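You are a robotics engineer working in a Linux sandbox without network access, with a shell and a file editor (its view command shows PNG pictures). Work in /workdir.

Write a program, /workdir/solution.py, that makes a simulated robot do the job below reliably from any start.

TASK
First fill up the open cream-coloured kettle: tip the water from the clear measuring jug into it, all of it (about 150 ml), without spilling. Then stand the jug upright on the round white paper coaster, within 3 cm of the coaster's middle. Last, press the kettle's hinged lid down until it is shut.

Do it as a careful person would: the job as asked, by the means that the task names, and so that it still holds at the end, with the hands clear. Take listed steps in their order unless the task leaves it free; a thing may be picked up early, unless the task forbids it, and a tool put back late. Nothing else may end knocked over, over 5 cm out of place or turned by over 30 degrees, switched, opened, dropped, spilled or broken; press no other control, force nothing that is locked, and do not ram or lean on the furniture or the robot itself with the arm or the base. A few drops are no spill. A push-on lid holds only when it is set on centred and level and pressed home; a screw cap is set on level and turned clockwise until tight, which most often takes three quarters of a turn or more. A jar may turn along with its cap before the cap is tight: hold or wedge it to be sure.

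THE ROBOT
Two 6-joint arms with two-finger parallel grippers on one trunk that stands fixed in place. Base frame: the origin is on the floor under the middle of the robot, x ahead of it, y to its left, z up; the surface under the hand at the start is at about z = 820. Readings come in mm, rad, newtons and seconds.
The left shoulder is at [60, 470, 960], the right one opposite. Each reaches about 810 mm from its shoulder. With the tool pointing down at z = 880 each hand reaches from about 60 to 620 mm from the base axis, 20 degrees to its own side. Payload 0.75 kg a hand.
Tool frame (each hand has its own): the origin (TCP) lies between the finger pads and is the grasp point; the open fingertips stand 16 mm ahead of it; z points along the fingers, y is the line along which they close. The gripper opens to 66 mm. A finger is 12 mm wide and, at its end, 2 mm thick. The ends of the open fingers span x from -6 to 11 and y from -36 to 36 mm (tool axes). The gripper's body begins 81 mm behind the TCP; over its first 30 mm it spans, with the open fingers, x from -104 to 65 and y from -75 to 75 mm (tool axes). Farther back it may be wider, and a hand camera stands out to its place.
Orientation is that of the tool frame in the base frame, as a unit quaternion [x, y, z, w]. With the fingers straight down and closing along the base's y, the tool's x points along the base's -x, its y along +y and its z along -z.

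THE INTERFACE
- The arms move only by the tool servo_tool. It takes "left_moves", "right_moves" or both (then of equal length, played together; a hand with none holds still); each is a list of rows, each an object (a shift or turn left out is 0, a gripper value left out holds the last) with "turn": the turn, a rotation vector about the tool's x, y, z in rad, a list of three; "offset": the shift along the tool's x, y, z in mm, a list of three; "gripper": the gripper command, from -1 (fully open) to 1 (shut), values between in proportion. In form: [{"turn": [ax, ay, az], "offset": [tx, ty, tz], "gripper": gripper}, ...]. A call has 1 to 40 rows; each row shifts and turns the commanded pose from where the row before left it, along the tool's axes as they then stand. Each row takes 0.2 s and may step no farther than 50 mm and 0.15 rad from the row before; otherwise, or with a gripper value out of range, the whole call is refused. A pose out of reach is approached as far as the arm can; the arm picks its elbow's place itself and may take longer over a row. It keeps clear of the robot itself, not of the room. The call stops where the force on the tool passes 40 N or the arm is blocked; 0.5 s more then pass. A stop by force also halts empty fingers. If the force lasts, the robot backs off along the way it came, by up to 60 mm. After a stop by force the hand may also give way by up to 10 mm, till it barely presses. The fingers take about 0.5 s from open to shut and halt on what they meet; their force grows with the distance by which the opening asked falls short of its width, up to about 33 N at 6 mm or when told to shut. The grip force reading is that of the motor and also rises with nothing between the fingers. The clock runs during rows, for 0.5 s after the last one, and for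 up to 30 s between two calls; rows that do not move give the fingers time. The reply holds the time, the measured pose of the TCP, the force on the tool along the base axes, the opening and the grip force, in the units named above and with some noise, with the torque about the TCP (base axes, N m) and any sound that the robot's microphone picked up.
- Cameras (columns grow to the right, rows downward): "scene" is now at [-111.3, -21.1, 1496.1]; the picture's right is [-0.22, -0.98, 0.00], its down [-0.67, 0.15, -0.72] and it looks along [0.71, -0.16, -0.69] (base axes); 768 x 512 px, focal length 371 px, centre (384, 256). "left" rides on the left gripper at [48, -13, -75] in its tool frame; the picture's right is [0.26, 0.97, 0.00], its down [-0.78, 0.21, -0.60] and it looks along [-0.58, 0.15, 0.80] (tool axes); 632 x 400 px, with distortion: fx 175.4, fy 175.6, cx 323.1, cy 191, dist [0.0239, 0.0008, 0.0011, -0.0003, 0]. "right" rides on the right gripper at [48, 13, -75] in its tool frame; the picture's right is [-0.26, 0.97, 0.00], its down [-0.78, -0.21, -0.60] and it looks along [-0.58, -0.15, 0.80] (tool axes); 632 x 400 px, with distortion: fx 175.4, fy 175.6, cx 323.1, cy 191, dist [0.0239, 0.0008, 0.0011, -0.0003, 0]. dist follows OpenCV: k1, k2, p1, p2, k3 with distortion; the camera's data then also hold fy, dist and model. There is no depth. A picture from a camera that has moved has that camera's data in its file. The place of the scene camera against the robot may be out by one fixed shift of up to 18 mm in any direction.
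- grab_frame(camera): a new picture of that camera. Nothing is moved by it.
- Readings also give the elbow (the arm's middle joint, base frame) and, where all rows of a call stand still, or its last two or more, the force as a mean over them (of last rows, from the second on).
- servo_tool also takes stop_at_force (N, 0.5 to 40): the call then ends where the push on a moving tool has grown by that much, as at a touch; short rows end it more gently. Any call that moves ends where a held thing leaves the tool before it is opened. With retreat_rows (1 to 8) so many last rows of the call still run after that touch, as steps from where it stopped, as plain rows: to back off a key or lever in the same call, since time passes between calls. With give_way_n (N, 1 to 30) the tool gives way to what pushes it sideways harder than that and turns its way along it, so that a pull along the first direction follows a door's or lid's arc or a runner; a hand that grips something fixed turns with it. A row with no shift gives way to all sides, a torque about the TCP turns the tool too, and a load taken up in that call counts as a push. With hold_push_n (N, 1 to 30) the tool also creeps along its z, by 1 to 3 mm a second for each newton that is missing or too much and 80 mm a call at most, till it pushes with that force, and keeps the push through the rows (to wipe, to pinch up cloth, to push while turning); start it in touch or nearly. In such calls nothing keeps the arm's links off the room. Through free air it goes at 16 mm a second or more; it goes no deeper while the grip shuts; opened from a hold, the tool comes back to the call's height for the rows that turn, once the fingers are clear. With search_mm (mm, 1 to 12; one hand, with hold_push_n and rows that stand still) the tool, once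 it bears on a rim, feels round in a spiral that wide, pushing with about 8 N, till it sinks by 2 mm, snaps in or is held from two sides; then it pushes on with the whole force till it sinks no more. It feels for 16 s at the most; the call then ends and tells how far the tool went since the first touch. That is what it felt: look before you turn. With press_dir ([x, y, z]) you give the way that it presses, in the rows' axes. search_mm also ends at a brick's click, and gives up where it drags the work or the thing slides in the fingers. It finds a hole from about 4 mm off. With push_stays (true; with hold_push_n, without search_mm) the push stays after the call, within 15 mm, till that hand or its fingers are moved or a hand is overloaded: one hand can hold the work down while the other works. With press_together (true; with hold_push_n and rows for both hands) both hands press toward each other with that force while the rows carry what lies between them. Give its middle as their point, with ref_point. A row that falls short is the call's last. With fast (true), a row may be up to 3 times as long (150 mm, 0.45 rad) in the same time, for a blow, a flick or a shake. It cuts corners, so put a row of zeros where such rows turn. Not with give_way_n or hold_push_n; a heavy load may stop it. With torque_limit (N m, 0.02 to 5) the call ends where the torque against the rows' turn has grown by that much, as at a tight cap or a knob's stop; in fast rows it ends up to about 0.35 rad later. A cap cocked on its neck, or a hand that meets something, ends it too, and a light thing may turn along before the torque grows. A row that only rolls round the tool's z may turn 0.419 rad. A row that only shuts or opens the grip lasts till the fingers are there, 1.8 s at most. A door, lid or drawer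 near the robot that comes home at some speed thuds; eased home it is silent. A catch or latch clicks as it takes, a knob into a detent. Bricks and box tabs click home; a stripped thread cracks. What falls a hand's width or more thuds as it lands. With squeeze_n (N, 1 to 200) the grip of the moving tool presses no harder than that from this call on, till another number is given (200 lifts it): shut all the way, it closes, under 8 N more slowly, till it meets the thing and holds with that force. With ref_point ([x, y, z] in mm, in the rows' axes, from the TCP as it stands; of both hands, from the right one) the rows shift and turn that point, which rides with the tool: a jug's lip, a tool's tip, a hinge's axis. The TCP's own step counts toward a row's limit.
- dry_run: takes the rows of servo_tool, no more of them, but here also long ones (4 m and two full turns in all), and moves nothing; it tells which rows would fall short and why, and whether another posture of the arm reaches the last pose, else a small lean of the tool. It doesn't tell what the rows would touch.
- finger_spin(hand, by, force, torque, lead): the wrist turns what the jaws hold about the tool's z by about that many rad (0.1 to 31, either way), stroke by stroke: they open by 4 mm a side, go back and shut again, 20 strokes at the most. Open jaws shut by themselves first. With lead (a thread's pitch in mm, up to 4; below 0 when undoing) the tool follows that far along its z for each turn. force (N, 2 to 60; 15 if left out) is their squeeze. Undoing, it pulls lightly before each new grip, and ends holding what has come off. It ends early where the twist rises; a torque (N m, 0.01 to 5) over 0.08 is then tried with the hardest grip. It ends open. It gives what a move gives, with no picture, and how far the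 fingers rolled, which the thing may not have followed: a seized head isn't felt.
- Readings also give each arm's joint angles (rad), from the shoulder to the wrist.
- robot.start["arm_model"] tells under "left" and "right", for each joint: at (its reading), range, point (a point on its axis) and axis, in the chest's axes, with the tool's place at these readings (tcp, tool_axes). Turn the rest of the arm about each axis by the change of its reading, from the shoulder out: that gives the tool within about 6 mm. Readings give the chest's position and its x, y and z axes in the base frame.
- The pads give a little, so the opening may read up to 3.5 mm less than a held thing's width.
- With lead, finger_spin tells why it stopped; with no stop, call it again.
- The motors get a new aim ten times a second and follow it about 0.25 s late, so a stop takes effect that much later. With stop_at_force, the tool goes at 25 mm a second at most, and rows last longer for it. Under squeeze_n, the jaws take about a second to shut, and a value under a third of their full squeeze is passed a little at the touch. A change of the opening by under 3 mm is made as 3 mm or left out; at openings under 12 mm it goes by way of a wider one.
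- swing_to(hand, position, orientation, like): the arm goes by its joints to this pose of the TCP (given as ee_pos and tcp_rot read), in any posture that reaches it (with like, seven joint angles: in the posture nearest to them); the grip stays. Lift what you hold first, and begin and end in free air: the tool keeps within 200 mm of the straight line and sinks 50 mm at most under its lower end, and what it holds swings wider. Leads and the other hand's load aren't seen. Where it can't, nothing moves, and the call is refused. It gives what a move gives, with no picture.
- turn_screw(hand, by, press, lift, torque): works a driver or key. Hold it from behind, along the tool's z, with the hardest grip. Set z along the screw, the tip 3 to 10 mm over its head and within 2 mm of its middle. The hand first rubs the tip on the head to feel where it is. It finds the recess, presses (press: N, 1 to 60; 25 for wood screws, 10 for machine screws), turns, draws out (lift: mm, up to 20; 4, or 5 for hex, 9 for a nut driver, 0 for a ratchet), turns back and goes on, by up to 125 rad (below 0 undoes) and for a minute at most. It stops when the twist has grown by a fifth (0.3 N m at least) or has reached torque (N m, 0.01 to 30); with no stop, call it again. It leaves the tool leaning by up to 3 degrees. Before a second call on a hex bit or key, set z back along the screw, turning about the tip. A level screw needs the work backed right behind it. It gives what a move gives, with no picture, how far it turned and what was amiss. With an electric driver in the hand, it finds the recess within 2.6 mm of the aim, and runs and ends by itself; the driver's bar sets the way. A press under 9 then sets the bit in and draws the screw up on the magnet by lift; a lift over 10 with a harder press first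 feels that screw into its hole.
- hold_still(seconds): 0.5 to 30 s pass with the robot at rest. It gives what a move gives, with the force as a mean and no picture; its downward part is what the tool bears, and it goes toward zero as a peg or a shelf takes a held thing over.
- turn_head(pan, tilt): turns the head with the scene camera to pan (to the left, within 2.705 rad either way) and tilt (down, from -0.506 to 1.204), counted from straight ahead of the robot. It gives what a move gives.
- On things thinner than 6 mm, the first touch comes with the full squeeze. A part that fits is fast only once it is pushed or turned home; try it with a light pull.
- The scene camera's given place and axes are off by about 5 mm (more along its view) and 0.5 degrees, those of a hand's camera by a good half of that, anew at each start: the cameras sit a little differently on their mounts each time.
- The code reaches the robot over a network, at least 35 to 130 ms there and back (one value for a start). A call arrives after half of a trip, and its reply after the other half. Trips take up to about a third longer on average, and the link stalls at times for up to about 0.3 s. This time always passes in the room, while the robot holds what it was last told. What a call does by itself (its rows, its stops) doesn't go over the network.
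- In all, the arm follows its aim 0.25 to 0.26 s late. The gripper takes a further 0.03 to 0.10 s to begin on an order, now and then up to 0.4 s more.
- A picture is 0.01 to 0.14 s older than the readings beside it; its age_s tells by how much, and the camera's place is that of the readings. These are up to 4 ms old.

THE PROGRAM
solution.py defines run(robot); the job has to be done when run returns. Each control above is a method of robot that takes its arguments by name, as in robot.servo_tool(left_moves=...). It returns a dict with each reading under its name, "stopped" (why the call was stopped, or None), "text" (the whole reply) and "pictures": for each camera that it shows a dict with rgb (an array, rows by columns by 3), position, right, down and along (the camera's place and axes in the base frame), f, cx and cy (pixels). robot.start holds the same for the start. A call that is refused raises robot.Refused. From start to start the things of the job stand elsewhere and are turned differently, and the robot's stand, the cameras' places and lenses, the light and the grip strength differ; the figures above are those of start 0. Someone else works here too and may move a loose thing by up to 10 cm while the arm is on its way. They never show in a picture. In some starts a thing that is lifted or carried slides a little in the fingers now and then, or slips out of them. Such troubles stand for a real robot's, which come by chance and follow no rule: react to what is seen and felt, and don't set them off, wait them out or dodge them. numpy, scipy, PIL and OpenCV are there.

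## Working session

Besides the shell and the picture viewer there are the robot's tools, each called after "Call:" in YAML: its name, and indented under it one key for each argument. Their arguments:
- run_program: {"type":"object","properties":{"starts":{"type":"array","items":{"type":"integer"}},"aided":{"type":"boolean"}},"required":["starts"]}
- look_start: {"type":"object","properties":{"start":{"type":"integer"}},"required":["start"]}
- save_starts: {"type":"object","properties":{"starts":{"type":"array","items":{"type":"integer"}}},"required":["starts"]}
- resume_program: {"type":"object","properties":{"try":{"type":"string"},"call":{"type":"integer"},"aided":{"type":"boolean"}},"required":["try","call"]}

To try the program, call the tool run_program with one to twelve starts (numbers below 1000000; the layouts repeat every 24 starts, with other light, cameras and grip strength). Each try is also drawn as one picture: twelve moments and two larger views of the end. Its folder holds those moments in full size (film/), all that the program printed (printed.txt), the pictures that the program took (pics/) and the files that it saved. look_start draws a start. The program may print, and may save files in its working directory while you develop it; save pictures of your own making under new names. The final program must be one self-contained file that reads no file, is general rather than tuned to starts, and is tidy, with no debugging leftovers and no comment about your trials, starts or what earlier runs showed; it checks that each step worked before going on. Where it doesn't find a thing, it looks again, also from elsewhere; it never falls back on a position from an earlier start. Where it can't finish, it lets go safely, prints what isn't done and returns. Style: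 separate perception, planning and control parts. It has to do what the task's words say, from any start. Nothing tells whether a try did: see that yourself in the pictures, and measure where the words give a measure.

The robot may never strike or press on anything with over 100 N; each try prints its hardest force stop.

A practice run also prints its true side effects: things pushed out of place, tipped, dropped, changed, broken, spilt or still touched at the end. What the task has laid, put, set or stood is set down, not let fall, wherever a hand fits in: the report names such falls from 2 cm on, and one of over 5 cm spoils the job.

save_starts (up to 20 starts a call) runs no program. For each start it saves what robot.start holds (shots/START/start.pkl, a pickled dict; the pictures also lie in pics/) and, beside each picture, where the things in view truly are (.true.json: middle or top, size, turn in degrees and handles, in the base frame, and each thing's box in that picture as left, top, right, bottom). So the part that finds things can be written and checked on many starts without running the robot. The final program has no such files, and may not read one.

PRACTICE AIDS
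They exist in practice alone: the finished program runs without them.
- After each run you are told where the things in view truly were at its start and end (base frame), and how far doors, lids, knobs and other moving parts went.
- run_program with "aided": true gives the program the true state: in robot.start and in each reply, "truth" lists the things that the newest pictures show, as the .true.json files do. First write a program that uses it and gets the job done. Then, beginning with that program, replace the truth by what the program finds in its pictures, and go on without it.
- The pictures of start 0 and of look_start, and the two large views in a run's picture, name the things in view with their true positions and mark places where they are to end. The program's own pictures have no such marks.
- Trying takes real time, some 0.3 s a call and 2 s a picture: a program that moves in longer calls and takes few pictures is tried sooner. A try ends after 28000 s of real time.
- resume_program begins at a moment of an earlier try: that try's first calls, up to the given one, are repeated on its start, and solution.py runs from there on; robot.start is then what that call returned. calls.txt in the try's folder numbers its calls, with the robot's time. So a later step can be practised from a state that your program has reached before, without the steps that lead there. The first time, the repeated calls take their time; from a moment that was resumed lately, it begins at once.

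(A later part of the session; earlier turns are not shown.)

```bash
cd /workdir && sed -n 200,420p runs/018_start2400/trace.txt | cut -c1-170
```

```text
      105 follow left err [3.0, -0.3, 4.3, -0.2, -0.5, 0.8] lag [-3.0, 0.0, -3.0] F [-1.0, -5.0, 5.0] w 29.9
    106 world K [436.0, -143.0, -169.0] J [347.0, 206.0, 78.0] C [648.0, 223.0, 0.0]  TRUE [444.0, -153.0, -169.0] [356.0, 192.0, 76.0] [661.0, 212.0]
      107 locate jug x1 q0.52 [9.0, 0.3, 9.8, -0.8, 2.4, 1.3]
[107 t178.2] take left g[0]
[107 t178.2] steer_in 
      108 follow left err [-1.5, 3.5, -2.9, 0.8, 0.2, -0.6] lag [-2.0, -4.0, 11.0] F [-2.0, 4.0, -9.0] w 29.9
      109 locate jug x1 q0.57 [-4.0, -0.6, -3.9, -0.3, -1.1, 0.9]
      110 follow left err [-0.2, -0.5, 2.5, -0.4, 0.1, -0.2] lag [-1.0, -3.0, -0.0] F [-2.0, 11.0, 6.0] w 29.9
      111 locate jug x1 q0.64 [0.9, 0.1, 1.0, -0.2, -0.1, 0.3]
      112 follow left err [-0.7, -0.0, 0.0, -0.1, 0.2, 0.3] lag [-1.0, -3.0, -0.0] F [-5.0, 12.0, 5.0] w 29.9
      113 locate jug x1 q0.54 [-2.2, -0.5, -2.3, 0.9, 0.4, -1.9]
      114 play left z 921.5 lag [-1.0, -2.0, 1.0] F [-4.0, 9.0, 4.0] w 5.8
      115 locate jug x1 q0.57 [0.1, 2.9, 2.8, 2.8, 0.5, 3.0]
        grip [-95.3, -10.5, 98.8] w 5.8
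        TRUE jug-belief [-1.6, -14.6, -4.0, 0.4, 3.3, 0.4] z 3.3 tilt 5.0
      116 follow left err [0.2, -0.4, -1.8, -0.9, 0.2, 0.1] lag [-2.0, -2.0, 18.0] F [2.0, -7.0, -14.0] w 5.8
      117 locate jug x1 q0.59 [-1.1, 0.2, -0.5, -0.4, -0.2, -0.4]
        grip [-95.3, -11.6, 99.3] w 5.8
        TRUE jug-belief [0.6, -13.2, -1.8, 0.9, 2.6, 0.5] z 41.0 tilt 4.0
    118 world K [436.0, -143.0, -169.0] J None C [648.0, 223.0, 0.0]  TRUE [444.0, -153.0, -169.0] [346.0, 195.0, 81.0] [661.0, 212.0]
[118 t190.4] pour (-160.0, [15.0, 5.0, 239.0], 29.0)
[118 t190.4] carry 
      119 follow left err [-1.9, -1.6, -9.7, 0.9, 0.3, 0.2] lag [2.0, 3.0, 14.0] F [-5.0, 20.0, -6.0] w 5.8
      120 locate jug x1 q0.77 [-4.6, 2.6, 3.1, -0.4, -0.2, -1.6]
        grip [-91.9, -16.5, 97.9] w 5.8
        TRUE lip [52.0, -111.0, 301.0] believed [35.0, -102.0, 304.0] tip 34.0 35.0
    121 world K [436.0, -143.0, -169.0] J None C [649.0, 223.0, 0.0]  TRUE [444.0, -153.0, -169.0] [301.0, -124.0, 42.0] [661.0, 212.0]
[121 t197.1] post_observer 
[121 t197.1] travel ('right', [461.0, -305.0, 1096.0], [0.03, 0.68, -0.73])
      122 follow right err [-3.2, -1.4, 0.1, -0.5, 0.6, 0.0] lag [3.0, 1.0, 2.0] F [-16.0, -3.0, -5.0] w 66.0
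    123 world K [436.0, -143.0, -169.0] J None C [650.0, 223.0, 0.0]  TRUE [444.0, -153.0, -169.0] [301.0, -124.0, 42.0] [661.0, 212.0]
      124 locate kettle x1 q0.69 [8.3, -3.5, 0.7, -0.9, -1.0, -1.9]
      124 locate jug x2 q0.54 [-6.1, -9.1, -0.5, 3.8, 1.6, 0.8]
        TRUE jug-belief [7.7, -8.5, -4.5, -3.1, -2.9, 3.2] z 223.5 tilt 34.0
      125 follow left err [0.6, -2.1, -9.2, 0.9, 0.1, -0.1] lag [1.0, 4.0, 18.0] F [-4.0, 20.0, 3.0] w 5.8
      126 locate jug x1 q0.63 [0.0, -1.1, 0.1, 2.5, 0.8, -0.9]
        grip [-91.4, -15.6, 98.2] w 5.8
        TRUE jug-belief [5.1, -8.3, -6.1, -2.6, -1.8, 1.3] z 202.7 tilt 44.0
    127 world K [436.0, -143.0, -169.0] J None C [648.0, 224.0, 0.0]  TRUE [444.0, -153.0, -169.0] [340.0, -207.0, 32.0] [661.0, 212.0]
      128 locate kettle x1 q0.70 [0.1, 0.7, 0.0, -0.0, 0.0, 0.0]
      128 locate jug x2 q0.58 [-6.1, 4.1, -0.4, -0.6, -0.5, 0.8]
        TRUE jug-belief [10.8, -11.8, -5.5, -2.3, -1.5, 0.9] z 202.7 tilt 44.0
      129 follow left err [0.3, -2.4, -0.9, 0.3, 0.0, 0.0] lag [-3.0, 18.0, 52.0] F [1.0, -12.0, -10.0] w 5.8
      130 locate jug x1 q0.66 [1.1, -0.5, -0.6, 0.1, 0.3, -0.2]
        grip [-92.3, -14.6, 97.9] w 5.8
        TRUE jug-belief [6.3, -10.4, -3.1, -1.3, -0.7, -0.8] z 232.9 tilt 57.0
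    131 world K [436.0, -143.0, -169.0] J None C [648.0, 224.0, 0.0]  TRUE [444.0, -153.0, -169.0] [348.0, -213.0, 29.0] [661.0, 212.0]
      132 locate kettle x1 q0.69 [-0.0, 0.8, 0.5, -0.2, 0.0, 0.0]
      132 locate jug x2 q0.53 [-4.1, 1.4, 3.1, -0.1, 0.1, -0.0]
        TRUE jug-belief [11.1, -12.5, -5.6, -1.4, -1.2, -0.1] z 233.8 tilt 57.0
      133 follow left err [0.7, -1.7, -4.9, 0.2, -0.3, 0.1] lag [-5.0, 20.0, 57.0] F [2.0, -14.0, -12.0] w 5.8
      134 locate jug x1 q0.66 [-0.3, 0.1, -0.1, 0.0, 0.1, -0.1]
        grip [-92.3, -14.8, 98.1] w 5.8
        TRUE jug-belief [10.7, -13.6, -4.9, -1.2, -1.5, 0.6] z 249.1 tilt 67.0
    135 world K [436.0, -143.0, -169.0] J None C [651.0, 224.0, 0.0]  TRUE [444.0, -153.0, -169.0] [358.0, -211.0, 28.0] [661.0, 212.0]
      136 locate kettle x1 q0.69 [0.2, -0.2, -0.2, 0.1, 0.0, -0.0]
      136 locate jug x2 q0.44 [0.3, -0.9, 1.6, 0.9, -0.2, 0.4]
        TRUE jug-belief [10.1, -11.7, -4.7, -2.1, -1.3, 0.2] z 250.1 tilt 67.0
     NOTE 137 stopped in row 5 (left hand): the force on the tool passed its limit at 40 N (the readings are from after the stop); the commanded pose is now the measured 
     NOTE 138 stopped in row 5 (left hand): the force on the tool passed its limit at 40 N (the readings are from after the stop); the commanded pose is now the measured 
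Trouble: stopped in row 5 (left hand): the force on the tool passed its limit at 40 N (the readings are from after the stop); the commanded pose is now the measured one
      139 locate jug x1 q0.68 [0.6, 0.0, 0.2, 0.1, -0.1, -0.3]
        grip [-92.4, -14.5, 97.6] w 5.8
        TRUE jug-belief [8.6, -10.0, -5.5, -1.8, -0.6, -1.5] z 231.9 tilt 66.0
[139 t228.6] travel ('right', [300.0, -470.0, 1159.0], [-0.0, 0.0, -1.0])
     NOTE 140 None ['stops so far: 2, the hardest at 40 N']
      140 follow right err [-1.2, 1.0, 0.6, -0.1, 0.3, 0.5] lag [-3.0, -1.0, 4.0] F [4.0, 1.0, -6.0] w 66.0
[140 t235.0] fill_kettle 
    141 world K [436.0, -143.0, -169.0] J None C [650.0, 223.0, 0.0]  TRUE [444.0, -153.0, -169.0] [358.0, -212.0, 29.0] [661.0, 212.0]
[141 t235.0] put_aside 
[141 t235.0] put [347.0, 205.0, 90.0]
[141 t235.0] carry 
     NOTE 142 stopped in row 5 (left hand): the force on the tool passed its limit at 40 N (the readings are from after the stop); the commanded pose is now the measured 
Trouble: stopped in row 5 (left hand): the force on the tool passed its limit at 40 N (the readings are from after the stop); the commanded pose is now the measured one
      143 locate jug x1 q0.71 [2.7, 0.9, 1.2, -0.8, -0.2, -1.1]
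        grip [-92.4, -14.0, 94.5] w 5.8
        TRUE lip [14.0, 8.0, 211.0] believed [-5.0, 17.0, 214.0] tip 65.0 66.0
[143 t238.9] fill_kettle 
    144 world K [436.0, -143.0, -169.0] J None C [652.0, 224.0, 0.0]  TRUE [444.0, -153.0, -169.0] [357.0, -214.0, 28.0] [661.0, 212.0]
[144 t238.9] put_aside 
[144 t238.9] put [347.0, 205.0, 75.0]
[144 t238.9] carry 
     NOTE 145 stopped in row 7 (left hand): the force on the tool passed its limit at 40 N (the readings are from after the stop); the commanded pose is now the measured 
Trouble: stopped in row 7 (left hand): the force on the tool passed its limit at 40 N (the readings are from after the stop); the commanded pose is now the measured one
      146 locate jug x1 q0.70 [0.1, 0.4, 0.1, -0.2, -0.2, -0.6]
        grip [-92.4, -14.3, 94.2] w 5.8
        TRUE lip [19.0, -13.0, 218.0] believed [-0.0, -8.0, 220.0] tip 62.0 63.0
[146 t243.6] fill_kettle 
    147 world K [436.0, -143.0, -169.0] J None C [652.0, 223.0, 0.0]  TRUE [444.0, -153.0, -169.0] [347.0, -197.0, 37.0] [661.0, 212.0]
[147 t243.6] put_aside 
[147 t243.6] put [347.0, 205.0, 75.0]
[147 t243.6] carry 
     NOTE 148 stopped in row 6 (left hand): the force on the tool passed its limit at 40 N (the readings are from after the stop); the commanded pose is now the measured 
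Trouble: stopped in row 6 (left hand): the force on the tool passed its limit at 40 N (the readings are from after the stop); the commanded pose is now the measured one
      149 locate jug x1 q0.73 [-0.2, 1.7, 1.5, -0.5, -0.8, 0.7]
        grip [-91.5, -15.8, 92.8] w 5.8
        TRUE lip [26.0, -30.0, 225.0] believed [7.0, -30.0, 229.0] tip 59.0 60.0
[149 t247.3] fill_kettle 
    150 world K [436.0, -143.0, -169.0] J None C [652.0, 223.0, 0.0]  TRUE [444.0, -153.0, -169.0] [337.0, -185.0, 40.0] [661.0, 212.0]
[150 t247.3] put_aside 
[150 t247.3] put [347.0, 205.0, 75.0]
[150 t247.3] carry 
     NOTE 151 stopped in row 4 (left hand): the force on the tool passed its limit at 40 N (the readings are from after the stop); the commanded pose is now the measured 
Trouble: stopped in row 4 (left hand): the force on the tool passed its limit at 40 N (the readings are from after the stop); the commanded pose is now the measured one
      152 locate jug x1 q0.74 [-0.3, 0.8, 0.7, 0.3, -0.1, 0.7]
        grip [-91.1, -16.6, 92.2] w 5.8
        TRUE lip [36.0, -42.0, 218.0] believed [16.0, -40.0, 225.0] tip 57.0 57.0
[152 t251.0] fill_kettle 
    153 world K [436.0, -143.0, -169.0] J None C [651.0, 223.0, 0.0]  TRUE [444.0, -153.0, -169.0] [327.0, -181.0, 43.0] [661.0, 212.0]
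[153 t251.0] put_aside 
[153 t251.0] put [347.0, 205.0, 75.0]
[153 t251.0] carry 
     NOTE 154 None ['stops so far: 6, the hardest at 40 N']
      154 follow left err [5.9, -1.2, 11.6, -2.6, -0.1, 0.0] lag [-6.0, 1.0, -10.0] F [1.0, -3.0, 3.0] w 5.6
      155 locate jug x1 q0.76 [-0.8, 0.8, 0.8, -0.9, -2.7, -1.0]
        grip [-91.6, -17.5, 91.4] w 5.6
        TRUE jug-belief [5.3, -13.5, -12.3, -0.2, 1.3, 2.3] z 50.0 tilt 4.0
    156 world K [436.0, -143.0, -169.0] J None C [649.0, 223.0, 0.0]  TRUE [444.0, -153.0, -169.0] [362.0, 190.0, 76.0] [661.0, 212.0]
      156 locate jug x1 q0.49 [-1.4, -2.4, -10.1, -1.9, 1.5, 1.1]
        TRUE jug-belief [8.4, -8.7, -2.3, 1.8, -0.1, 1.1] z 50.0 tilt 4.0
     NOTE 157 None ['stops so far: 6, the hardest at 40 N']
      157 follow left err [1.7, 1.8, 4.9, -1.1, -0.3, 0.3] lag [-8.0, -0.0, -10.0] F [1.0, -4.0, 2.0] w 5.8
      158 locate jug x1 q0.53 [-0.3, 1.2, -1.0, -0.4, 0.1, 0.3]
        TRUE jug-belief [9.5, -8.8, -1.6, 1.6, -0.8, 1.4] z 32.6 tilt 1.0
     NOTE 159 None ['stops so far: 6, the hardest at 40 N']
      159 follow left err [-0.9, -0.0, 2.6, -0.1, 0.0, -0.1] lag [-7.0, -0.0, -8.0] F [-0.0, 4.0, 3.0] w 5.8
[159 t264.3] touch_down 
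     NOTE 160 None ['stops so far: 6, the hardest at 40 N']
      160 follow left err [-0.8, -0.5, 3.1, -0.0, -0.2, -0.3] lag [-6.0, 0.0, -7.0] F [-1.0, 4.0, 5.0] w 5.8
     NOTE 161 None ['stops so far: 6, the hardest at 40 N']
      161 play left z 915.4 lag [-6.0, -0.0, -8.0] F [-3.0, 10.0, 6.0] w 5.8
     NOTE 162 None ['stops so far: 6, the hardest at 40 N']
      162 play left z 914.3 lag [-6.0, 1.0, -13.0] F [-5.0, 10.0, 10.0] w 5.8
[162 t268.0] withdraw 
     NOTE 163 None ['stops so far: 6, the hardest at 40 N']
      163 play left z 912.3 lag [-6.0, 1.0, -11.0] F [-4.0, 7.0, 6.0] w 29.8
     NOTE 164 None ['stops so far: 6, the hardest at 40 N']
      164 follow left err [2.2, -2.5, 8.5, -1.8, -0.5, 0.0] lag [-7.0, 2.0, 1.0] F [3.0, -11.0, -11.0] w 29.8
[164 t272.0] travel ('left', [300.0, 470.0, 1158.0], [-0.01, 0.0, -1.0])
     NOTE 165 None ['stops so far: 6, the hardest at 40 N']
      165 follow left err [5.5, 5.8, -1.5, -1.9, -1.1, 0.2] lag [-9.0, -6.0, 6.0] F [13.0, -0.0, 9.0] w 65.6
[165 t278.4] withdraw 
[165 t278.4] fill_kettle 
    166 world K [436.0, -143.0, -169.0] J [347.0, 209.0, 76.0] C [648.0, 223.0, 0.0]  TRUE [444.0, -153.0, -169.0] [354.0, 195.0, 76.0] [661.0, 212.0]
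      lid_raised 0.74
[166 t278.4] fetch_jug 
[166 t278.4] reach_for_jug 
[166 t278.4] travel ('left', [211.0, 148.0, 955.0], [0.97, -0.24, -0.03])
     NOTE 167 None ['stops so far: 6, the hardest at 40 N']
      167 follow left err [6.6, -1.3, 10.7, -2.1, -0.9, 0.6] lag [-7.0, 1.0, -10.0] F [0.0, -4.0, 6.0] w 29.8
    168 world K [437.0, -143.0, -169.0] J [347.0, 210.0, 76.0] C [648.0, 223.0, 0.0]  TRUE [444.0, -153.0, -169.0] [354.0, 195.0, 76.0] [661.0, 212.0]
      169 locate jug x1 q0.56 [1.5, -3.6, -8.6, -0.6, 1.6, 3.7]
[169 t285.4] take left g[0]
[169 t285.4] steer_in 
     NOTE 170 None ['stops so far: 6, the hardest at 40 N']
      170 follow left err [0.1, 2.0, 1.5, 0.2, 0.1, -0.5] lag [-7.0, -0.0, -9.0] F [-3.0, 11.0, 6.0] w 29.8
      171 locate jug x1 q0.56 [0.0, 1.0, -0.1, 1.5, -0.4, 0.2]
     NOTE 172 None ['stops so far: 6, the hardest at 40 N']
      172 follow left err [-0.6, -0.1, 4.2, -1.0, 0.3, -0.1] lag [-6.0, -1.0, -9.0] F [-2.0, 11.0, 6.0] w 29.8
      173 locate jug x1 q0.66 [-1.3, 0.2, -0.0, 0.5, -0.4, -0.6]
     NOTE 174 None ['stops so far: 6, the hardest at 40 N']
      174 follow left err [0.0, -1.2, 5.4, -1.1, 0.1, 0.1] lag [-6.0, 0.0, -9.0] F [-5.0, 11.0, 6.0] w 29.8
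      175 locate jug x1 q0.60 [0.8, -1.0, 2.3, 0.4, 0.4, -0.7]
     NOTE 176 None ['stops so far: 6, the hardest at 40 N']
      176 play left z 922.7 lag [-7.0, 1.0, -8.0] F [-3.0, 9.0, 5.0] w 6.3
      177 locate jug x1 q0.52 [-2.3, -0.5, -0.8, 0.1, 1.7, -1.4]
        grip [-93.5, -10.3, 103.6] w 6.3
        TRUE jug-belief [7.9, -11.2, 3.1, 2.7, -0.7, 1.4] z 2.1 tilt 3.0
     NOTE 178 None ['stops so far: 6, the hardest at 40 N']
      178 follow left err [0.1, 1.6, 3.9, -1.4, 0.2, 0.2] lag [-7.0, -0.0, 7.0] F [4.0, -9.0, -14.0] w 6.3
      179 locate jug x1 q0.66 [-2.0, -0.8, 3.3, 0.2, -2.4, -0.3]
        grip [-92.1, -12.0, 100.2] w 6.3
        TRUE jug-belief [4.9, -10.9, -1.1, 2.1, 0.4, 2.4] z 43.7 tilt 1.0
    180 world K [437.0, -143.0, -169.0] J None C [648.0, 223.0, 0.0]  TRUE [444.0, -153.0, -169.0] [351.0, 195.0, 77.0] [661.0, 212.0]
[180 t297.6] put_aside 
[180 t297.6] put [347.0, 209.0, 75.0]
    181 world K [436.0, -143.0, -169.0] J None C [648.0, 223.0, 0.0]  TRUE [444.0, -153.0, -169.0] [351.0, 195.0, 77.0] [661.0, 212.0]
      181 locate jug x1 q0.53 [-0.7, -1.6, -2.8, -0.6, 0.4, 1.9]
        TRUE jug-belief [6.0, -8.6, 1.7, 2.7, 0.1, 0.6] z 43.7 tilt 1.0
     NOTE 182 None ['stops so far: 6, the hardest at 40 N']
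      182 follow left err [-1.3, -1.7, 8.6, -0.8, -0.4, 0.2] lag [-5.0, 1.0, -10.0] F [-2.0, -2.0, 4.0] w 6.3
     NOTE 183 None ['stops so far: 6, the hardest at 40 N']
      183 follow left err [0.4, -0.2, 3.6, -0.3, -0.1, -0.5] lag [-6.0, 1.0, -10.0] F [-1.0, -4.0, 3.0] w 6.3
      184 locate jug x1 q0.54 [-0.6, 0.2, -0.3, -0.0, 0.0, 0.4]
        TRUE jug-belief [8.1, -9.8, 1.2, 1.8, -1.3, 0.9] z 35.9 tilt 2.0
     NOTE 185 None ['stops so far: 6, the hardest at 40 N']
      185 follow left err [1.2, 0.6, 2.1, -0.4, 0.3, 0.0] lag [-7.0, 1.0, -7.0] F [1.0, 2.0, 3.0] w 6.3
[185 t304.2] touch_down 
     NOTE 186 None ['stops so far: 6, the hardest at 40 N']
      186 follow left err [-0.7, -0.8, 4.4, -0.5, -0.5, -0.2] lag [-6.0, 2.0, -8.0] F [0.0, 1.0, 4.0] w 6.3
     NOTE 187 None ['stops so far: 6, the hardest at 40 N']
      187 play left z 924.3 lag [-6.0, 2.0, -7.0] F [-2.0, 4.0, 5.0] w 6.3
     NOTE 188 None ['stops so far: 6, the hardest at 40 N']
      188 play left z 921.3 lag [-6.0, 2.0, -10.0] F [-2.0, 8.0, 8.0] w 6.3
     NOTE 189 None ['stops so far: 6, the hardest at 40 N']
      189 play left z 920.0 lag [-5.0, 4.0, -15.0] F [-4.0, 8.0, 12.0] w 6.1
[189 t308.9] withdraw 
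     NOTE 190 None ['stops so far: 6, the hardest at 40 N']
      190 play left z 915.3 lag [-6.0, 3.0, -10.0] F [-2.0, 6.0, 6.0] w 30.3
     NOTE 191 None ['stops so far: 6, the hardest at 40 N']
      191 follow left err [2.3, -1.6, 4.4, -1.0, -0.1, 0.2] lag [-8.0, 3.0, 3.0] F [2.0, -12.0, -10.0] w 30.3
[191 t312.9] travel ('left', [300.0, 470.0, 1158.0], [-0.01, 0.0, -1.0])
     NOTE 192 None ['stops so far: 6, the hardest at 40 N']
      192 follow left err [5.9, 5.6, -1.6, -2.1, -1.1, 0.3] lag [-10.0, -6.0, 6.0] F [13.0, 0.0, 10.0] w 66.0
[192 t319.4] withdraw 
Not done: fill the kettle; stand the jug on the coaster; shut the lid; see that the jug is still on the coaster
```

```bash
cd /workdir && cat src/d_plan.py
```

```text
# ======================================================================================
# Planning: the arm
# ======================================================================================

HANDS = ("left", "right")
SHOULDER = {"left": np.array([60.0, 470.0, 960.0]), "right": np.array([60.0, -470.0, 960.0])}
UPPER_ARM, FOREARM, HAND, ELBOW_CRANK = 305.8, 300.0, 200.0, 0.196
JOINT_LOW = np.array([-3.05, -1.81, 0.03, -3.05, -1.83, -3.05])
JOINT_HIGH = np.array([3.05, 1.22, 3.10, 3.05, 2.19, 3.05])
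WRIST_TO_TOOL = shift([HAND, 0, 0]) @ turn(1, np.pi / 2)

# Balls (x, y, z, radius) that cover the hand, in the tool frame, and points that cover the jug.
FINGER_BALLS = np.array([(0, side * y, z, r) for side in (-1, 1)
                         for y, z, r in ((19, 10, 7), (24, -15, 12), (30, -45, 20))], float)
BODY_BALLS = np.array([(x, y, -93, 17) for x in (-17, 17) for y in (-60, -30, 0, 30, 60)]
                      + [(-80, 0, -108, 30), (-48, 0, -115, 20), (50, 13, -85, 17), (50, -13, -85, 17),
                         (0, 0, -130, 38), (0, 0, -165, 38), (0, 0, -200, 42)], float)
JUG_POINTS = np.concatenate([wall_points(JUG, np.arange(n) * 2 * np.pi / n, np.full(n, z))
                             for z, n in ((0, 10), (45, 10), (90, 10), (120, 12), (JUG.height, 20))])


def other(hand):
    return HANDS[hand == "left"]


def tool_pose(hand, q):
    """Forward kinematics; q is waist, shoulder, elbow, forearm roll, wrist pitch and tool roll."""
    waist, shoulder, elbow, roll, pitch, spin = np.moveaxis(q, -1, 0)
    return (shift(SHOULDER[hand]) @ turn(2, waist) @ turn(1, shoulder + ELBOW_CRANK - np.pi / 2)
            @ shift([UPPER_ARM, 0, 0]) @ turn(1, elbow - ELBOW_CRANK) @ shift([FOREARM, 0, 0])
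            @ turn(0, roll) @ turn(1, pitch) @ turn(0, spin) @ WRIST_TO_TOOL)


def posture(hand, tool):
    """Inverse kinematics, elbow up: the joint angles, the elbow's place and the shoulder-to-wrist span."""
    wrist = tool @ inverse(WRIST_TO_TOOL)
    v = place(wrist) - SHOULDER[hand]
    span = norm(v)
    bend = np.arccos(np.clip((span ** 2 - UPPER_ARM ** 2 - FOREARM ** 2) / (2 * UPPER_ARM * FOREARM), -1, 1))
    waist = np.arctan2(v[..., 1], v[..., 0])
    slope = (np.arctan2(np.hypot(v[..., 0], v[..., 1]), v[..., 2])
             - np.arctan2(FOREARM * np.sin(bend), UPPER_ARM + FOREARM * np.cos(bend)))
    m = turn(1, np.pi / 2 - slope - bend) @ turn(2, -waist) @ wrist
    q = np.stack([waist, slope - ELBOW_CRANK, bend + ELBOW_CRANK, np.arctan2(m[..., 1, 0], -m[..., 2, 0]),
                  np.arccos(np.clip(m[..., 0, 0], -1, 1)), np.arctan2(m[..., 0, 1], m[..., 0, 2])], -1)
    elbow = SHOULDER[hand] + UPPER_ARM * (np.sin(slope)[..., None] * toward(waist) + np.cos(slope)[..., None] * UP)
    return q, elbow, span


def about_shoulder(hand, tools, angles):
    """Tool poses after the shoulder has been lowered by these angles."""
    axes = toward(posture(hand, tools)[0][..., 0] + np.pi / 2) * np.asarray(angles)[..., None]
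    return shift(SHOULDER[hand]) @ twist(np.concatenate([0 * axes, axes], -1)) @ shift(-SHOULDER[hand]) @ tools


def joint_room(hand, tool, loaded=False):
    """Room is a margin on a common scale: 1 and more is easy, below 0 is impossible."""
    q, _, span = posture(hand, tool)
    to_limit = np.minimum(q - JOINT_LOW, JOINT_HIGH - q).min(-1)
    return np.minimum.reduce([(597 - span) / (45 if loaded else 22), (to_limit - 0.05) / 0.2, (q[..., 4] - 0.2) / 0.25])


def gap_room(gap):
    return (gap - 3) / 22


def arm_balls(hand, tool):
    """Middles and radii of balls that cover the fingers, the hand and the forearm, in that order."""
    balls = np.concatenate([FINGER_BALLS, BODY_BALLS])
    wrist = place(tool) - HAND * tool[..., :3, 2]
    share = np.array([0.15, 0.3, 0.45, 0.6, 0.8, 1.0])[:, None]
    forearm = wrist[..., None, :] + share * (posture(hand, tool)[1] - wrist)[..., None, :]
    return np.concatenate([apply(tool, balls[:, :3]), forearm], -2), np.r_[balls[:, 3], np.full(len(share), 42.0)]


def from_balls(points, middles, radii):
    gap = np.inf
    for middle, radius in zip(middles, radii):
        gap = np.minimum(gap, norm(points - middle) - radius)
    return gap


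class Space:
    """What one arm has to keep clear of: kettle, mugs, counter, trunk, and any poses of the jug and of the other arm."""

    def __init__(self, hand, world, jugs=(), other_tools=()):
        self.hand, self.world, self.jugs = hand, world, jugs
        self.kettle, self.opening, self.mugs = world.kettle, world.opening, world.mugs
        self.other_arms = [arm_balls(other(hand), tool) for tool in other_tools]

    def from_things(self, points):
        local = apply(inverse(self.kettle), points)
        gaps = [from_kettle_body(local), from_lid(local, self.opening)]
        gaps += [from_jug(apply(inverse(jug), points)) for jug in self.jugs]
        gaps += [from_wall(points - mug, MUG) for mug in self.mugs]
        gaps += [from_balls(points, middles[1::3], radii[1::3] + 45) for middles, radii in self.other_arms]
        return np.minimum.reduce(gaps)

    def room(self, tool, held=None, gripping=None, care=1.0):
        """Room at tool poses; held is the tool's pose in the jug it carries, gripping the jug it is taking.

        With more care, the same room takes wider gaps."""
        balls, radii = arm_balls(self.hand, tool)
        trunk = np.hypot(balls[..., 0] + 120, balls[..., 1]) - 90
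        gap = np.minimum.reduce([self.from_things(balls), balls[..., 2] - COUNTER - 8, trunk]) - radii
        if gripping is not None:
            n = len(FINGER_BALLS)
            to_jug = from_jug(apply(inverse(gripping), balls[..., n:, :])) - radii[n:] + 18
            gap[..., n:] = np.minimum(gap[..., n:], to_jug)
        gap = gap.min(-1)
        if held is not None:
            points = apply(tool @ inverse(held), JUG_POINTS)
            gap = np.minimum(gap, np.minimum(self.from_things(points), points[..., 2] - COUNTER).min(-1))
        return np.minimum(joint_room(self.hand, tool), gap_room(gap / care))

    def search_path(self, start, end, spread, to_tool, held=None, bounds=None):
        """Bend the straight way from start to end until it has room. Returns the tool's path and its least room."""
        rng = np.random.default_rng(0)
        middle = np.array([start + (end - start) / 3, start + (end - start) * 2 / 3])
        spread = np.array([spread, spread], float)
        best = middle
        for _ in range(6):
            controls = middle + spread * rng.normal(size=(70, 2, len(start))) * rng.uniform(0.2, 1.2, (70, 1, 1))
            controls[0] = best
            if bounds is not None:
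                controls = np.clip(controls, *bounds)
            paths = to_tool(bezier(start, controls, end))
            room = self.room(paths, held, care=1.6)
            strides = np.abs(np.diff(posture(self.hand, paths)[0], axis=1))
            smooth = (0.9 - strides.max(-1)) / 0.3
            room[:, 1:] = np.minimum(room[:, 1:], smooth)
            length = norm(np.diff(place(paths), axis=1)).sum(1) + 60 * strides.sum((1, 2))
            wanted = np.minimum(1.4, np.minimum(room[0, 0], room[0, -1]) + 4 * np.sin(np.linspace(0, np.pi, room.shape[1])))
            short = np.maximum(wanted - room, 0)
            order = np.argsort((short ** 2).sum(1) + 5 * short.max(1) + length / 400)
            best, middle = controls[order[0]], controls[order[:7]].mean(0)
            spread = 0.5 * spread + 0.6 * controls[order[:7]].std(0)
            if short[order[0]].max() < 0.15:
                break
        path = paths[order[0]]
        return path, min(self.room(path[2:-1], held).min(), smooth[order[0]].min())

    def free_path(self, start, end):
        """A way for the empty hand, planned in the joints."""
        a, b = posture(self.hand, start)[0], posture(self.hand, end)[0]
        return self.search_path(a, b, [0.3, 0.5, 0.4, 0.3, 0.4, 0.2], lambda q: tool_pose(self.hand, q))

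    def carry_path(self, held, start, end):
        """A way for the held jug between two of its poses that never tips it farther than it is at one of them."""
        pivot = shift(place(held))
        a, b = (np.r_[place(jug @ pivot), jug_angles(jug)] for jug in (start, end))
        bounds = (np.array([-np.inf, -np.inf, min(a[2], b[2]), -np.inf, -0.1, -0.35]),
                  np.array([np.inf, np.inf, np.inf, np.inf, max(a[4], b[4], 0.1), 0.35]))

        def to_tool(v):
            return shift(v[..., :3]) @ turn(2, v[..., 3]) @ turn(1, v[..., 4]) @ turn(0, v[..., 5]) @ inverse(pivot) @ held

        swing = wrap(b[3] - a[3])
        found = []
        for swing in [swing] + [swing - 2 * np.pi * np.sign(swing)] * int(abs(swing) > 2.3):
            b[3] = a[3] + swing
            found.append(self.search_path(a, b, [110, 110, 130, 0.4, 0.3, 0.12], to_tool, held, bounds))
        return max(found, key=lambda path_and_room: path_and_room[1])


def jug_angles(jug):
    """Heading, tip toward the spout and sideways roll; good for any tip."""
    side = jug[:3, 1]
    yaw, roll = np.arctan2(-side[0], side[1]), np.arcsin(side[2])
    rest = turn(2, -yaw) @ jug @ turn(0, -roll)
    tip = np.arctan2(rest[0, 2], rest[0, 0])
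    return yaw, tip, np.arctan2(*(turn(1, -tip) @ turn(2, -yaw) @ jug)[[2, 1], 1])


def bezier(start, controls, end, count=20):
    t = np.linspace(0, 1, count)[:, None]
    return ((1 - t) ** 3 * start + 3 * t * (1 - t) ** 2 * controls[:, None, 0]
            + 3 * t ** 2 * (1 - t) * controls[:, None, 1] + t ** 3 * end)


# ======================================================================================
# Planning: grips, pour and hand-overs
# ======================================================================================

Grip = namedtuple("Grip", "pose on_handle cost")       # pose: the tool in the jug's frame
Pour = namedtuple("Pour", "azimuth lip margin")        # lip: its place in the kettle's frame
Move = namedtuple("Move", "hand grip target")          # take the jug and stand it at target

APPROACH, LIFT = 65.0, 40.0
POUR_START, POUR_END = 45 * DEG, 103 * DEG
STREAM_SPEED, STREAM_RADIUS = 300.0, 8.0
HAND_OVER_COST, EXTRA_MOVE_COST, FAILURE_COST, HOPELESS = 0.15, 0.4, 0.15, -3.0

HANDLE_GRIPS = [Grip(shift([HANDLE_X, 0, 101 - dip / 6]) @ pointing(side * np.pi / 2, dip * DEG, roll)
                     @ shift([0, 0, 8]), True, cost)
                for side in (-1, 1) for roll in (0, np.pi) for dip, cost in ((2, 0.1), (12, 0), (25, 0.05), (40, 0.25))]
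RIM_GRIPS = [Grip(turn(2, at * DEG) @ shift([JUG.top - 2, 0, JUG.height - 14]) @ turn(1, 4 * DEG)
                  @ pointing(-np.pi / 2, (90 + slant) * DEG, roll), False, 0.5 + abs(slant) / 200)
             for at in (-130, -95, -60, 60, 95, 130) for slant in (-30, 0, 30) for roll in (0, np.pi)]


def grip_poses(grips):
    return np.array([grip.pose for grip in grips])


def take_room(space, jugs, grips):
    """Room for taking (or leaving) standing jugs with each of the grips: jugs x grips."""
    jugs = jugs[..., None, None, :, :]
    tools = jugs @ grip_poses(grips)[:, None] @ shift(vec(0, 0, [0, -APPROACH / 2, -APPROACH]))
    lifted = shift(LIFT * UP) @ tools[..., 0, :, :]
    return np.minimum(space.room(tools, gripping=jugs).min(-1), joint_room(space.hand, lifted, loaded=True))


def plan_stand_off(space, jug, grip):
    """A tool pose short of the grip, from which the hand's camera shows the whole jug."""
    back, up = np.array(list(itertools.product((125, 105, 85, APPROACH), (0, 30, 60)))).T
    tools = shift(up[:, None] * UP) @ jug @ grip.pose @ shift(vec(0, 0, -back))
    return tools[(np.minimum(space.room(tools), 1.2) + back / 150 - up / 300).argmax()]


def pour_poses(kettle, azimuth, lip, tips):
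    """The jug's poses at these tips; its lip starts higher, so that its belly clears the kettle's rim."""
    rise = np.interp(tips, [45 * DEG, 62 * DEG, 80 * DEG], [30, 12, 0])
    rise = np.maximum(rise - np.maximum(lip[..., None, 2] - KETTLE.height - 40, 0), 0)
    lips = apply(kettle, lip[..., None, :] + rise[..., None] * UP)
    return shift(lips) @ turn(2, azimuth) @ turn(1, tips) @ shift(-JUG_LIP)


POUR_TIPS = np.array([POUR_START, 60 * DEG, 75 * DEG, 90 * DEG, POUR_END])


def pour_options(kettle):
    """For each direction, the place for the lip that leaves most margin to the lid and to the mouth's edge."""
    lips = np.array(list(itertools.product(np.arange(0, 41, 5.0), np.arange(-20, 21, 5.0),
                                           KETTLE.height + np.array([30, 42, 55, 70]))))
    fall = lips[:, 2] - KETTLE.height
    options = []
    for relative in np.arange(80, 281, 10) * DEG:
        points = apply(pour_poses(np.eye(4), relative, lips, POUR_TIPS), JUG_POINTS)
        gap = np.minimum(from_kettle_body(points), from_lid(points)).min((-1, -2))
        landing = lips + STREAM_SPEED * np.sqrt(2 * (fall + 10) / 9810)[:, None] * toward(relative)
        inside = KETTLE_MOUTH - STREAM_RADIUS - np.maximum(norm(lips[:, :2]), norm(landing[:, :2]))
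        margin = np.minimum(gap, inside) - 0.03 * fall
        best = margin.argmax()
        options.append(Pour(heading(kettle) + relative, lips[best], margin[best]))
    return options


def pour_worth(space, options, grips):
    """How good it is to pour with each grip in each of the ways: grips x options."""
    jugs = np.array([pour_poses(space.kettle, o.azimuth, o.lip, POUR_TIPS) for o in options])
    tools = jugs[None] @ grip_poses(grips)[:, None, None]
    strides = np.abs(np.diff(posture(space.hand, tools)[0], axis=2)).max((-1, -2))
    room = np.minimum(space.room(tools).min(-1), (1.2 - strides) / 0.4)
    return joined(room, np.array([(o.margin - 8) / 20 for o in options]))


def way_to_pour(space, grip, jug, pour):
    start = pour_poses(space.kettle, pour.azimuth, pour.lip, POUR_TIPS)[0]
    return space.carry_path(grip.pose, jug, start)


def first_that_holds(ranked, true_worth, tries=8):
    """Check (hoped worth, choice) pairs, best first, until no unchecked one can beat the best checked."""
    best = (HOPELESS, None)
    for hoped, choice in sorted(ranked, key=lambda pair: -pair[0])[:tries]:
        if hoped < best[0] + 0.08:
            break
        best = max(best, (hoped + joined(true_worth(choice) + 0.2) - 1, choice), key=lambda pair: pair[0])
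    return best


def joined(*rooms):
    """The worth of steps that all have to work: each tight one takes some off, an impossible one spoils it."""
    return 1 - sum(np.maximum(1 - r, 0) ** 2 + 10 * (r < 0) for r in rooms)


def costs(space, grips):
    """What each grip costs; more for each time that it has failed with this hand."""
    failed = [move.grip for move in space.world.failed_moves if move.hand == space.hand]
    return np.array([grip.cost + FAILURE_COST * sum(grip is failed_grip for failed_grip in failed) for grip in grips])


def standing_poses(world):
    """The jug on each free spot in every heading, where it is well clear of the kettle."""
    yaws = np.arange(24) * 15 * DEG
    poses = standing(world.spots[:, None, 0], world.spots[:, None, 1], yaws[None, :], COUNTER).reshape(-1, 4, 4)
    points = np.concatenate([JUG_POINTS[::2], [(HANDLE_X, 0, 40), (HANDLE_X, 0, 130)]])
    return poses[from_kettle_body(apply(inverse(world.kettle) @ poses, points)).min(-1) > 25]


def move_effort(jug, targets):
    return norm(place(targets) - place(jug)) / 1500 + np.abs(wrap(heading(targets) - heading(jug))) / 25


def carry_room(space, grip, start, end):
    lift = shift(LIFT * UP)
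    return space.carry_path(grip.pose, lift @ start, lift @ end)[1]


def best_move(spaces, jug, targets, worth_there):
    """The best Move of the standing jug to one of the targets; worth_there(hand, grips) is targets x grips."""
    grips, ranked = HANDLE_GRIPS + RIM_GRIPS, []
    for hand, space in spaces.items():
        here = take_room(space, jug, grips)
        usable = [grip for grip, room in zip(grips, here) if room > 0]
        if usable:
            worth = (worth_there(hand, usable) + joined(here[here > 0]) - 1 - costs(space, usable)
                     - move_effort(jug, targets)[:, None])
            ranked += [(worth[t, g], Move(hand, usable[g], targets[t]))
                       for g in range(len(usable)) for t in np.argsort(-worth[:, g])[:2]]
    return first_that_holds(ranked, lambda move: carry_room(spaces[move.hand], move.grip, jug, move.target), 14)


def best_stopover(spaces, jug, targets, worth):
    """The best Move to one of these poses on the counter, from which the job goes on with the given worth."""
    keep = np.argsort(move_effort(jug, targets) - worth)[:50]
    targets, worth = targets[keep], worth[keep] - EXTRA_MOVE_COST
    return best_move(spaces, jug, targets, lambda hand, grips:
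                     worth[:, None] + joined(take_room(spaces[hand], targets, grips)) - 1)


def plan_pour(world):
    """A Move without target, to pour with; or one that brings the jug to where it can be poured from; or None."""
    jug, spaces = world.jug, {hand: Space(hand, world) for hand in HANDS}
    options = pour_options(world.kettle)
    pouring, ranked = {}, []
    for hand, cost in zip(HANDS, (0, HAND_OVER_COST)):
        pouring[hand] = pour_worth(spaces[hand], options, HANDLE_GRIPS) - costs(spaces[hand], HANDLE_GRIPS)[:, None] - cost
        worth = pouring[hand] + joined(take_room(spaces[hand], jug, HANDLE_GRIPS))[:, None] - 1
        ranked += [(worth[g, o], (hand, HANDLE_GRIPS[g], options[o]))
                   for g in range(len(HANDLE_GRIPS)) for o in np.argsort(-worth[g])[:2]]
    direct, choice = first_that_holds(ranked, lambda c: way_to_pour(spaces[c[0]], c[1], shift(LIFT * UP) @ jug, c[2])[1])
    if direct < 1 - EXTRA_MOVE_COST - HAND_OVER_COST - 0.15:
        targets = standing_poses(world)
        worth = np.full(len(targets), -np.inf)
        for hand in HANDS:
            by_grip = pouring[hand].max(1)
            good = np.argsort(-by_grip)[:6]
            there = joined(take_room(spaces[hand], targets, [HANDLE_GRIPS[i] for i in good])) - 1
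            worth = np.maximum(worth, (there + by_grip[good]).max(1))
        staged, move = best_stopover(spaces, jug, targets, worth)
        if staged > direct:
            return move
    return choice and Move(choice[0], choice[1], None)


def choose_pour(space, grip, jug):
    """The best way to pour from the jug in the hand, or None."""
    options = pour_options(space.kettle)
    worth = pour_worth(space, options, [grip])[0]
    return first_that_holds(list(zip(worth, options)), lambda pour: way_to_pour(space, grip, jug, pour)[1])[1]


def on_coaster(world):
    return world.coaster @ turn(2, np.arange(36) * 10 * DEG)


def coaster_worth(space, grips):
    """For each heading on the coaster and each grip; the hand had better stay on the robot's side of it."""
    targets = on_coaster(space.world)
    ahead = place(targets[:, None] @ grip_poses(grips) @ shift([0, 0, -100]))[..., 0] - place(space.world.coaster)[0]
    return joined(take_room(space, targets, grips)) - np.maximum(ahead + 90, 0) / 150


def plan_onto_coaster(space, grip, jug):
    """The pose on the coaster for the jug in this hand, or None if the hand does not get there with ease."""
    targets = on_coaster(space.world)
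    worth = coaster_worth(space, [grip])[:, 0] - move_effort(jug, targets) / 3
    worth, target = first_that_holds(list(zip(worth, targets)), lambda target: carry_room(space, grip, jug, target))
    return target if worth > 0 else None


def plan_hand_over(space, grip, jug):
    """A pose on the counter for the jug in this hand, if possible one from which the other hand can go on; or None."""
    world = space.world
    helper = Space(other(space.hand), world)
    targets = standing_poses(world)
    worth = joined(take_room(space, targets, [grip])[:, 0]) - norm(place(targets) - world.spots[0]) / 1500
    keep = np.argsort(-worth)[:120]
    targets, worth = targets[keep], worth[keep] - move_effort(jug, targets[keep]) / 3
    grips = HANDLE_GRIPS + RIM_GRIPS[::3]
    onward = 1 if world.coaster is None else coaster_worth(helper, grips).max(0)
    worth += np.maximum((joined(take_room(helper, targets, grips)) + onward - costs(helper, grips)).max(1) - 2, -1.5)
    return first_that_holds(list(zip(worth, targets)), lambda target: carry_room(space, grip, jug, target), 20)[1]


def plan_to_coaster(world):
    """A Move that stands the jug on the coaster, or else one that brings it within the other hand's reach; or None."""
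    if world.coaster is None:
        return None
    spaces = {hand: Space(hand, world) for hand in HANDS}
    move = best_move(spaces, world.jug, on_coaster(world), lambda hand, grips: coaster_worth(spaces[hand], grips))[1]
    if move is None:
        targets = standing_poses(world)
        worth = np.max([(joined(take_room(space, targets, HANDLE_GRIPS)) - 1
                         + coaster_worth(space, HANDLE_GRIPS).max(0)).max(1) for space in spaces.values()], 0)
        move = best_stopover(spaces, world.jug, targets, worth)[1]
    return move


# ======================================================================================
# Planning: the lid and places to look from
# ======================================================================================

FINGERTIP = 16.0
PUSH_RADIUS, PUSH_SIDE, LID_TOP, LID_HOVER = 80.0, 30.0, 8.0, 45.0
PUSH_ANGLES = np.array([108, 95, 82, 70, 55, 40, 25, 12, 0]) * DEG


def lid_push_poses(kettle, orientation, side, openings):
    """Tool poses with the shut fingers' tips on the lid, beside its knob, at these openings of the lid."""
    tips = place(kettle @ lid_frame(openings) @ shift([PUSH_RADIUS, side * PUSH_SIDE, LID_TOP]))
    return shift(tips) @ orientation @ shift([0, 0, -FINGERTIP])


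def plan_lid(world, tools):
    """A hand and its tool's poses for pushing the lid shut, or None."""
    kettle = world.kettle
    angles = itertools.product(np.arange(-180, 180, 15), (45, 55, 65, 78), (0, 90, 180, -90))
    azimuth, dip, roll = np.array(list(angles)).T * DEG
    orientations = pointing(azimuth, dip, roll)
    count, ranked = len(FINGER_BALLS), []
    for hand, side in itertools.product(HANDS, (-1, 1)):
        poses = lid_push_poses(kettle, orientations[:, None], side, PUSH_ANGLES)
        balls, radii = arm_balls(hand, poses)
        local = apply(inverse(kettle), balls)
        gap = from_kettle_body(local[..., count:, :]) - radii[count:]
        for i, angle in enumerate(PUSH_ANGLES):
            gap[:, i] = np.minimum(gap[:, i], from_lid(local[:, i, count:], min(angle, LID_OPEN)) - radii[count:])
        shaft = apply(inverse(kettle) @ poses[:, 0], vec(0, 0, [10, -15, -40]))
        shaft_gap = (from_lid(shaft) - [6, 10, 18]).min(-1)
        room = np.minimum(joint_room(hand, poses), gap_room(gap.min(-1))).min(-1)
        worth = joined(room - 0.3, gap_room(shaft_gap) + 0.2) - np.cos(dip) / 2 - np.abs(roll) / 30
        ranked += [(worth[i], (hand, poses[i])) for i in np.argsort(-worth)[:4]]

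    def way_room(choice):
        hand, poses = choice
        return Space(hand, world, [world.jug], [tools[other(hand)]]).free_path(tools[hand], shift(LID_HOVER * UP) @ poses[0])[1]

    return first_that_holds(ranked, way_room)[1]


HAND_CAMERA = np.array([48.0, 0.0, -75.0])
KETTLE_POINTS = np.concatenate([wall_points(KETTLE, ROUND[:-1:6], np.full(10, z)) for z in (10, 100, KETTLE.height)])


def plan_vantage(space, tool, field, points, liking):
    """A pose for the empty hand whose camera shows the points, or None; liking(tools, sights) adds to their worth."""
    middle = (points.min(0) + points.max(0)) / 2
    azimuth, dip, distance = np.array(list(itertools.product(np.arange(24) * 15 * DEG, (0.2, 0.5, 0.8, 1.1), (270, 350)))).T
    roll, nod = np.array(list(itertools.product(np.arange(-3, 5) * 45 * DEG, (0.14, 0.35, 0.55)))).T
    sights = pointing(azimuth, dip)[:, :3, 2]
    eyes = middle - distance[:, None] * sights
    tools = shift(eyes)[:, None] @ pointing(azimuth[:, None], dip[:, None], roll) @ turn(1, nod) @ shift(-HAND_CAMERA)
    rays = points[:, None] + np.arange(30, 210, 18.0)[:, None] * unit(eyes[:, None] - points)[:, :, None]
    gap = from_lid(apply(inverse(space.kettle), rays), space.opening)
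    for middles, radii in space.other_arms:
        gap = np.minimum(gap, from_balls(rays, middles, radii))
    shown = (field(tools, points) & (gap.min(-1) > 8)[:, None]).mean(-1)
    balls, radii = arm_balls(space.hand, tools)
    over_clutter = gap_room((balls[..., 2] - radii).min(-1) - COUNTER - 75)
    worth = (joined(space.room(tools) - 0.5, over_clutter) + 3 * (shown - 1) + liking(tools, sights[:, None])
             - (distance[:, None] - 270) / 800).ravel()
    ranked = [(worth[i] - worth.max(), tools.reshape(-1, 4, 4)[i]) for i in np.argsort(-worth)[:12]]
    return first_that_holds(ranked, lambda goal: space.free_path(tool, goal)[1], 12)[1]


def plan_pour_vantage(space, tool, field, jug, scene_eye):
    """A vantage on kettle and jug across the scene camera's line of sight, and out of its way."""
    def liking(tools, sights):
        in_the_way = from_segment(arm_balls(space.hand, tools)[0], scene_eye, mouth).min(-1)
        return norm(np.cross(sights, unit(mouth - scene_eye))) - np.maximum(1 - in_the_way / 160, 0)

    mouth = place(space.kettle) + KETTLE.height * UP
    points = np.concatenate([apply(space.kettle, KETTLE_POINTS), apply(jug, JUG_POINTS[::2])])
    return plan_vantage(space, tool, field, points, liking)


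def plan_vantage_behind(space, tool, field, thing, scene_eye):
    """A vantage, from as high up as may be, on a thing and on the counter that it hides from the scene camera."""
    away = unit((place(thing) - scene_eye) * [1, 1, 0])
    points = np.concatenate([apply(thing, JUG_POINTS[::6]), place(thing) + 150 * away + square(50, 50)])
    return plan_vantage(space, tool, field, points, lambda _, sights: -sights[..., 2] + (sights @ away < 0.3))


def plan_lid_vantage(space, tool, field, push):
    """A vantage on the kettle in much the posture of the push, so that the arm is off in much the same way."""
    def liking(tools, _):
        return -norm((posture(space.hand, tools)[0] - posture(space.hand, push)[0]) * [1, 1, 1, 0.7, 0.7, 0.4])

    return plan_vantage(space, tool, field, apply(space.kettle, KETTLE_POINTS), liking)
```

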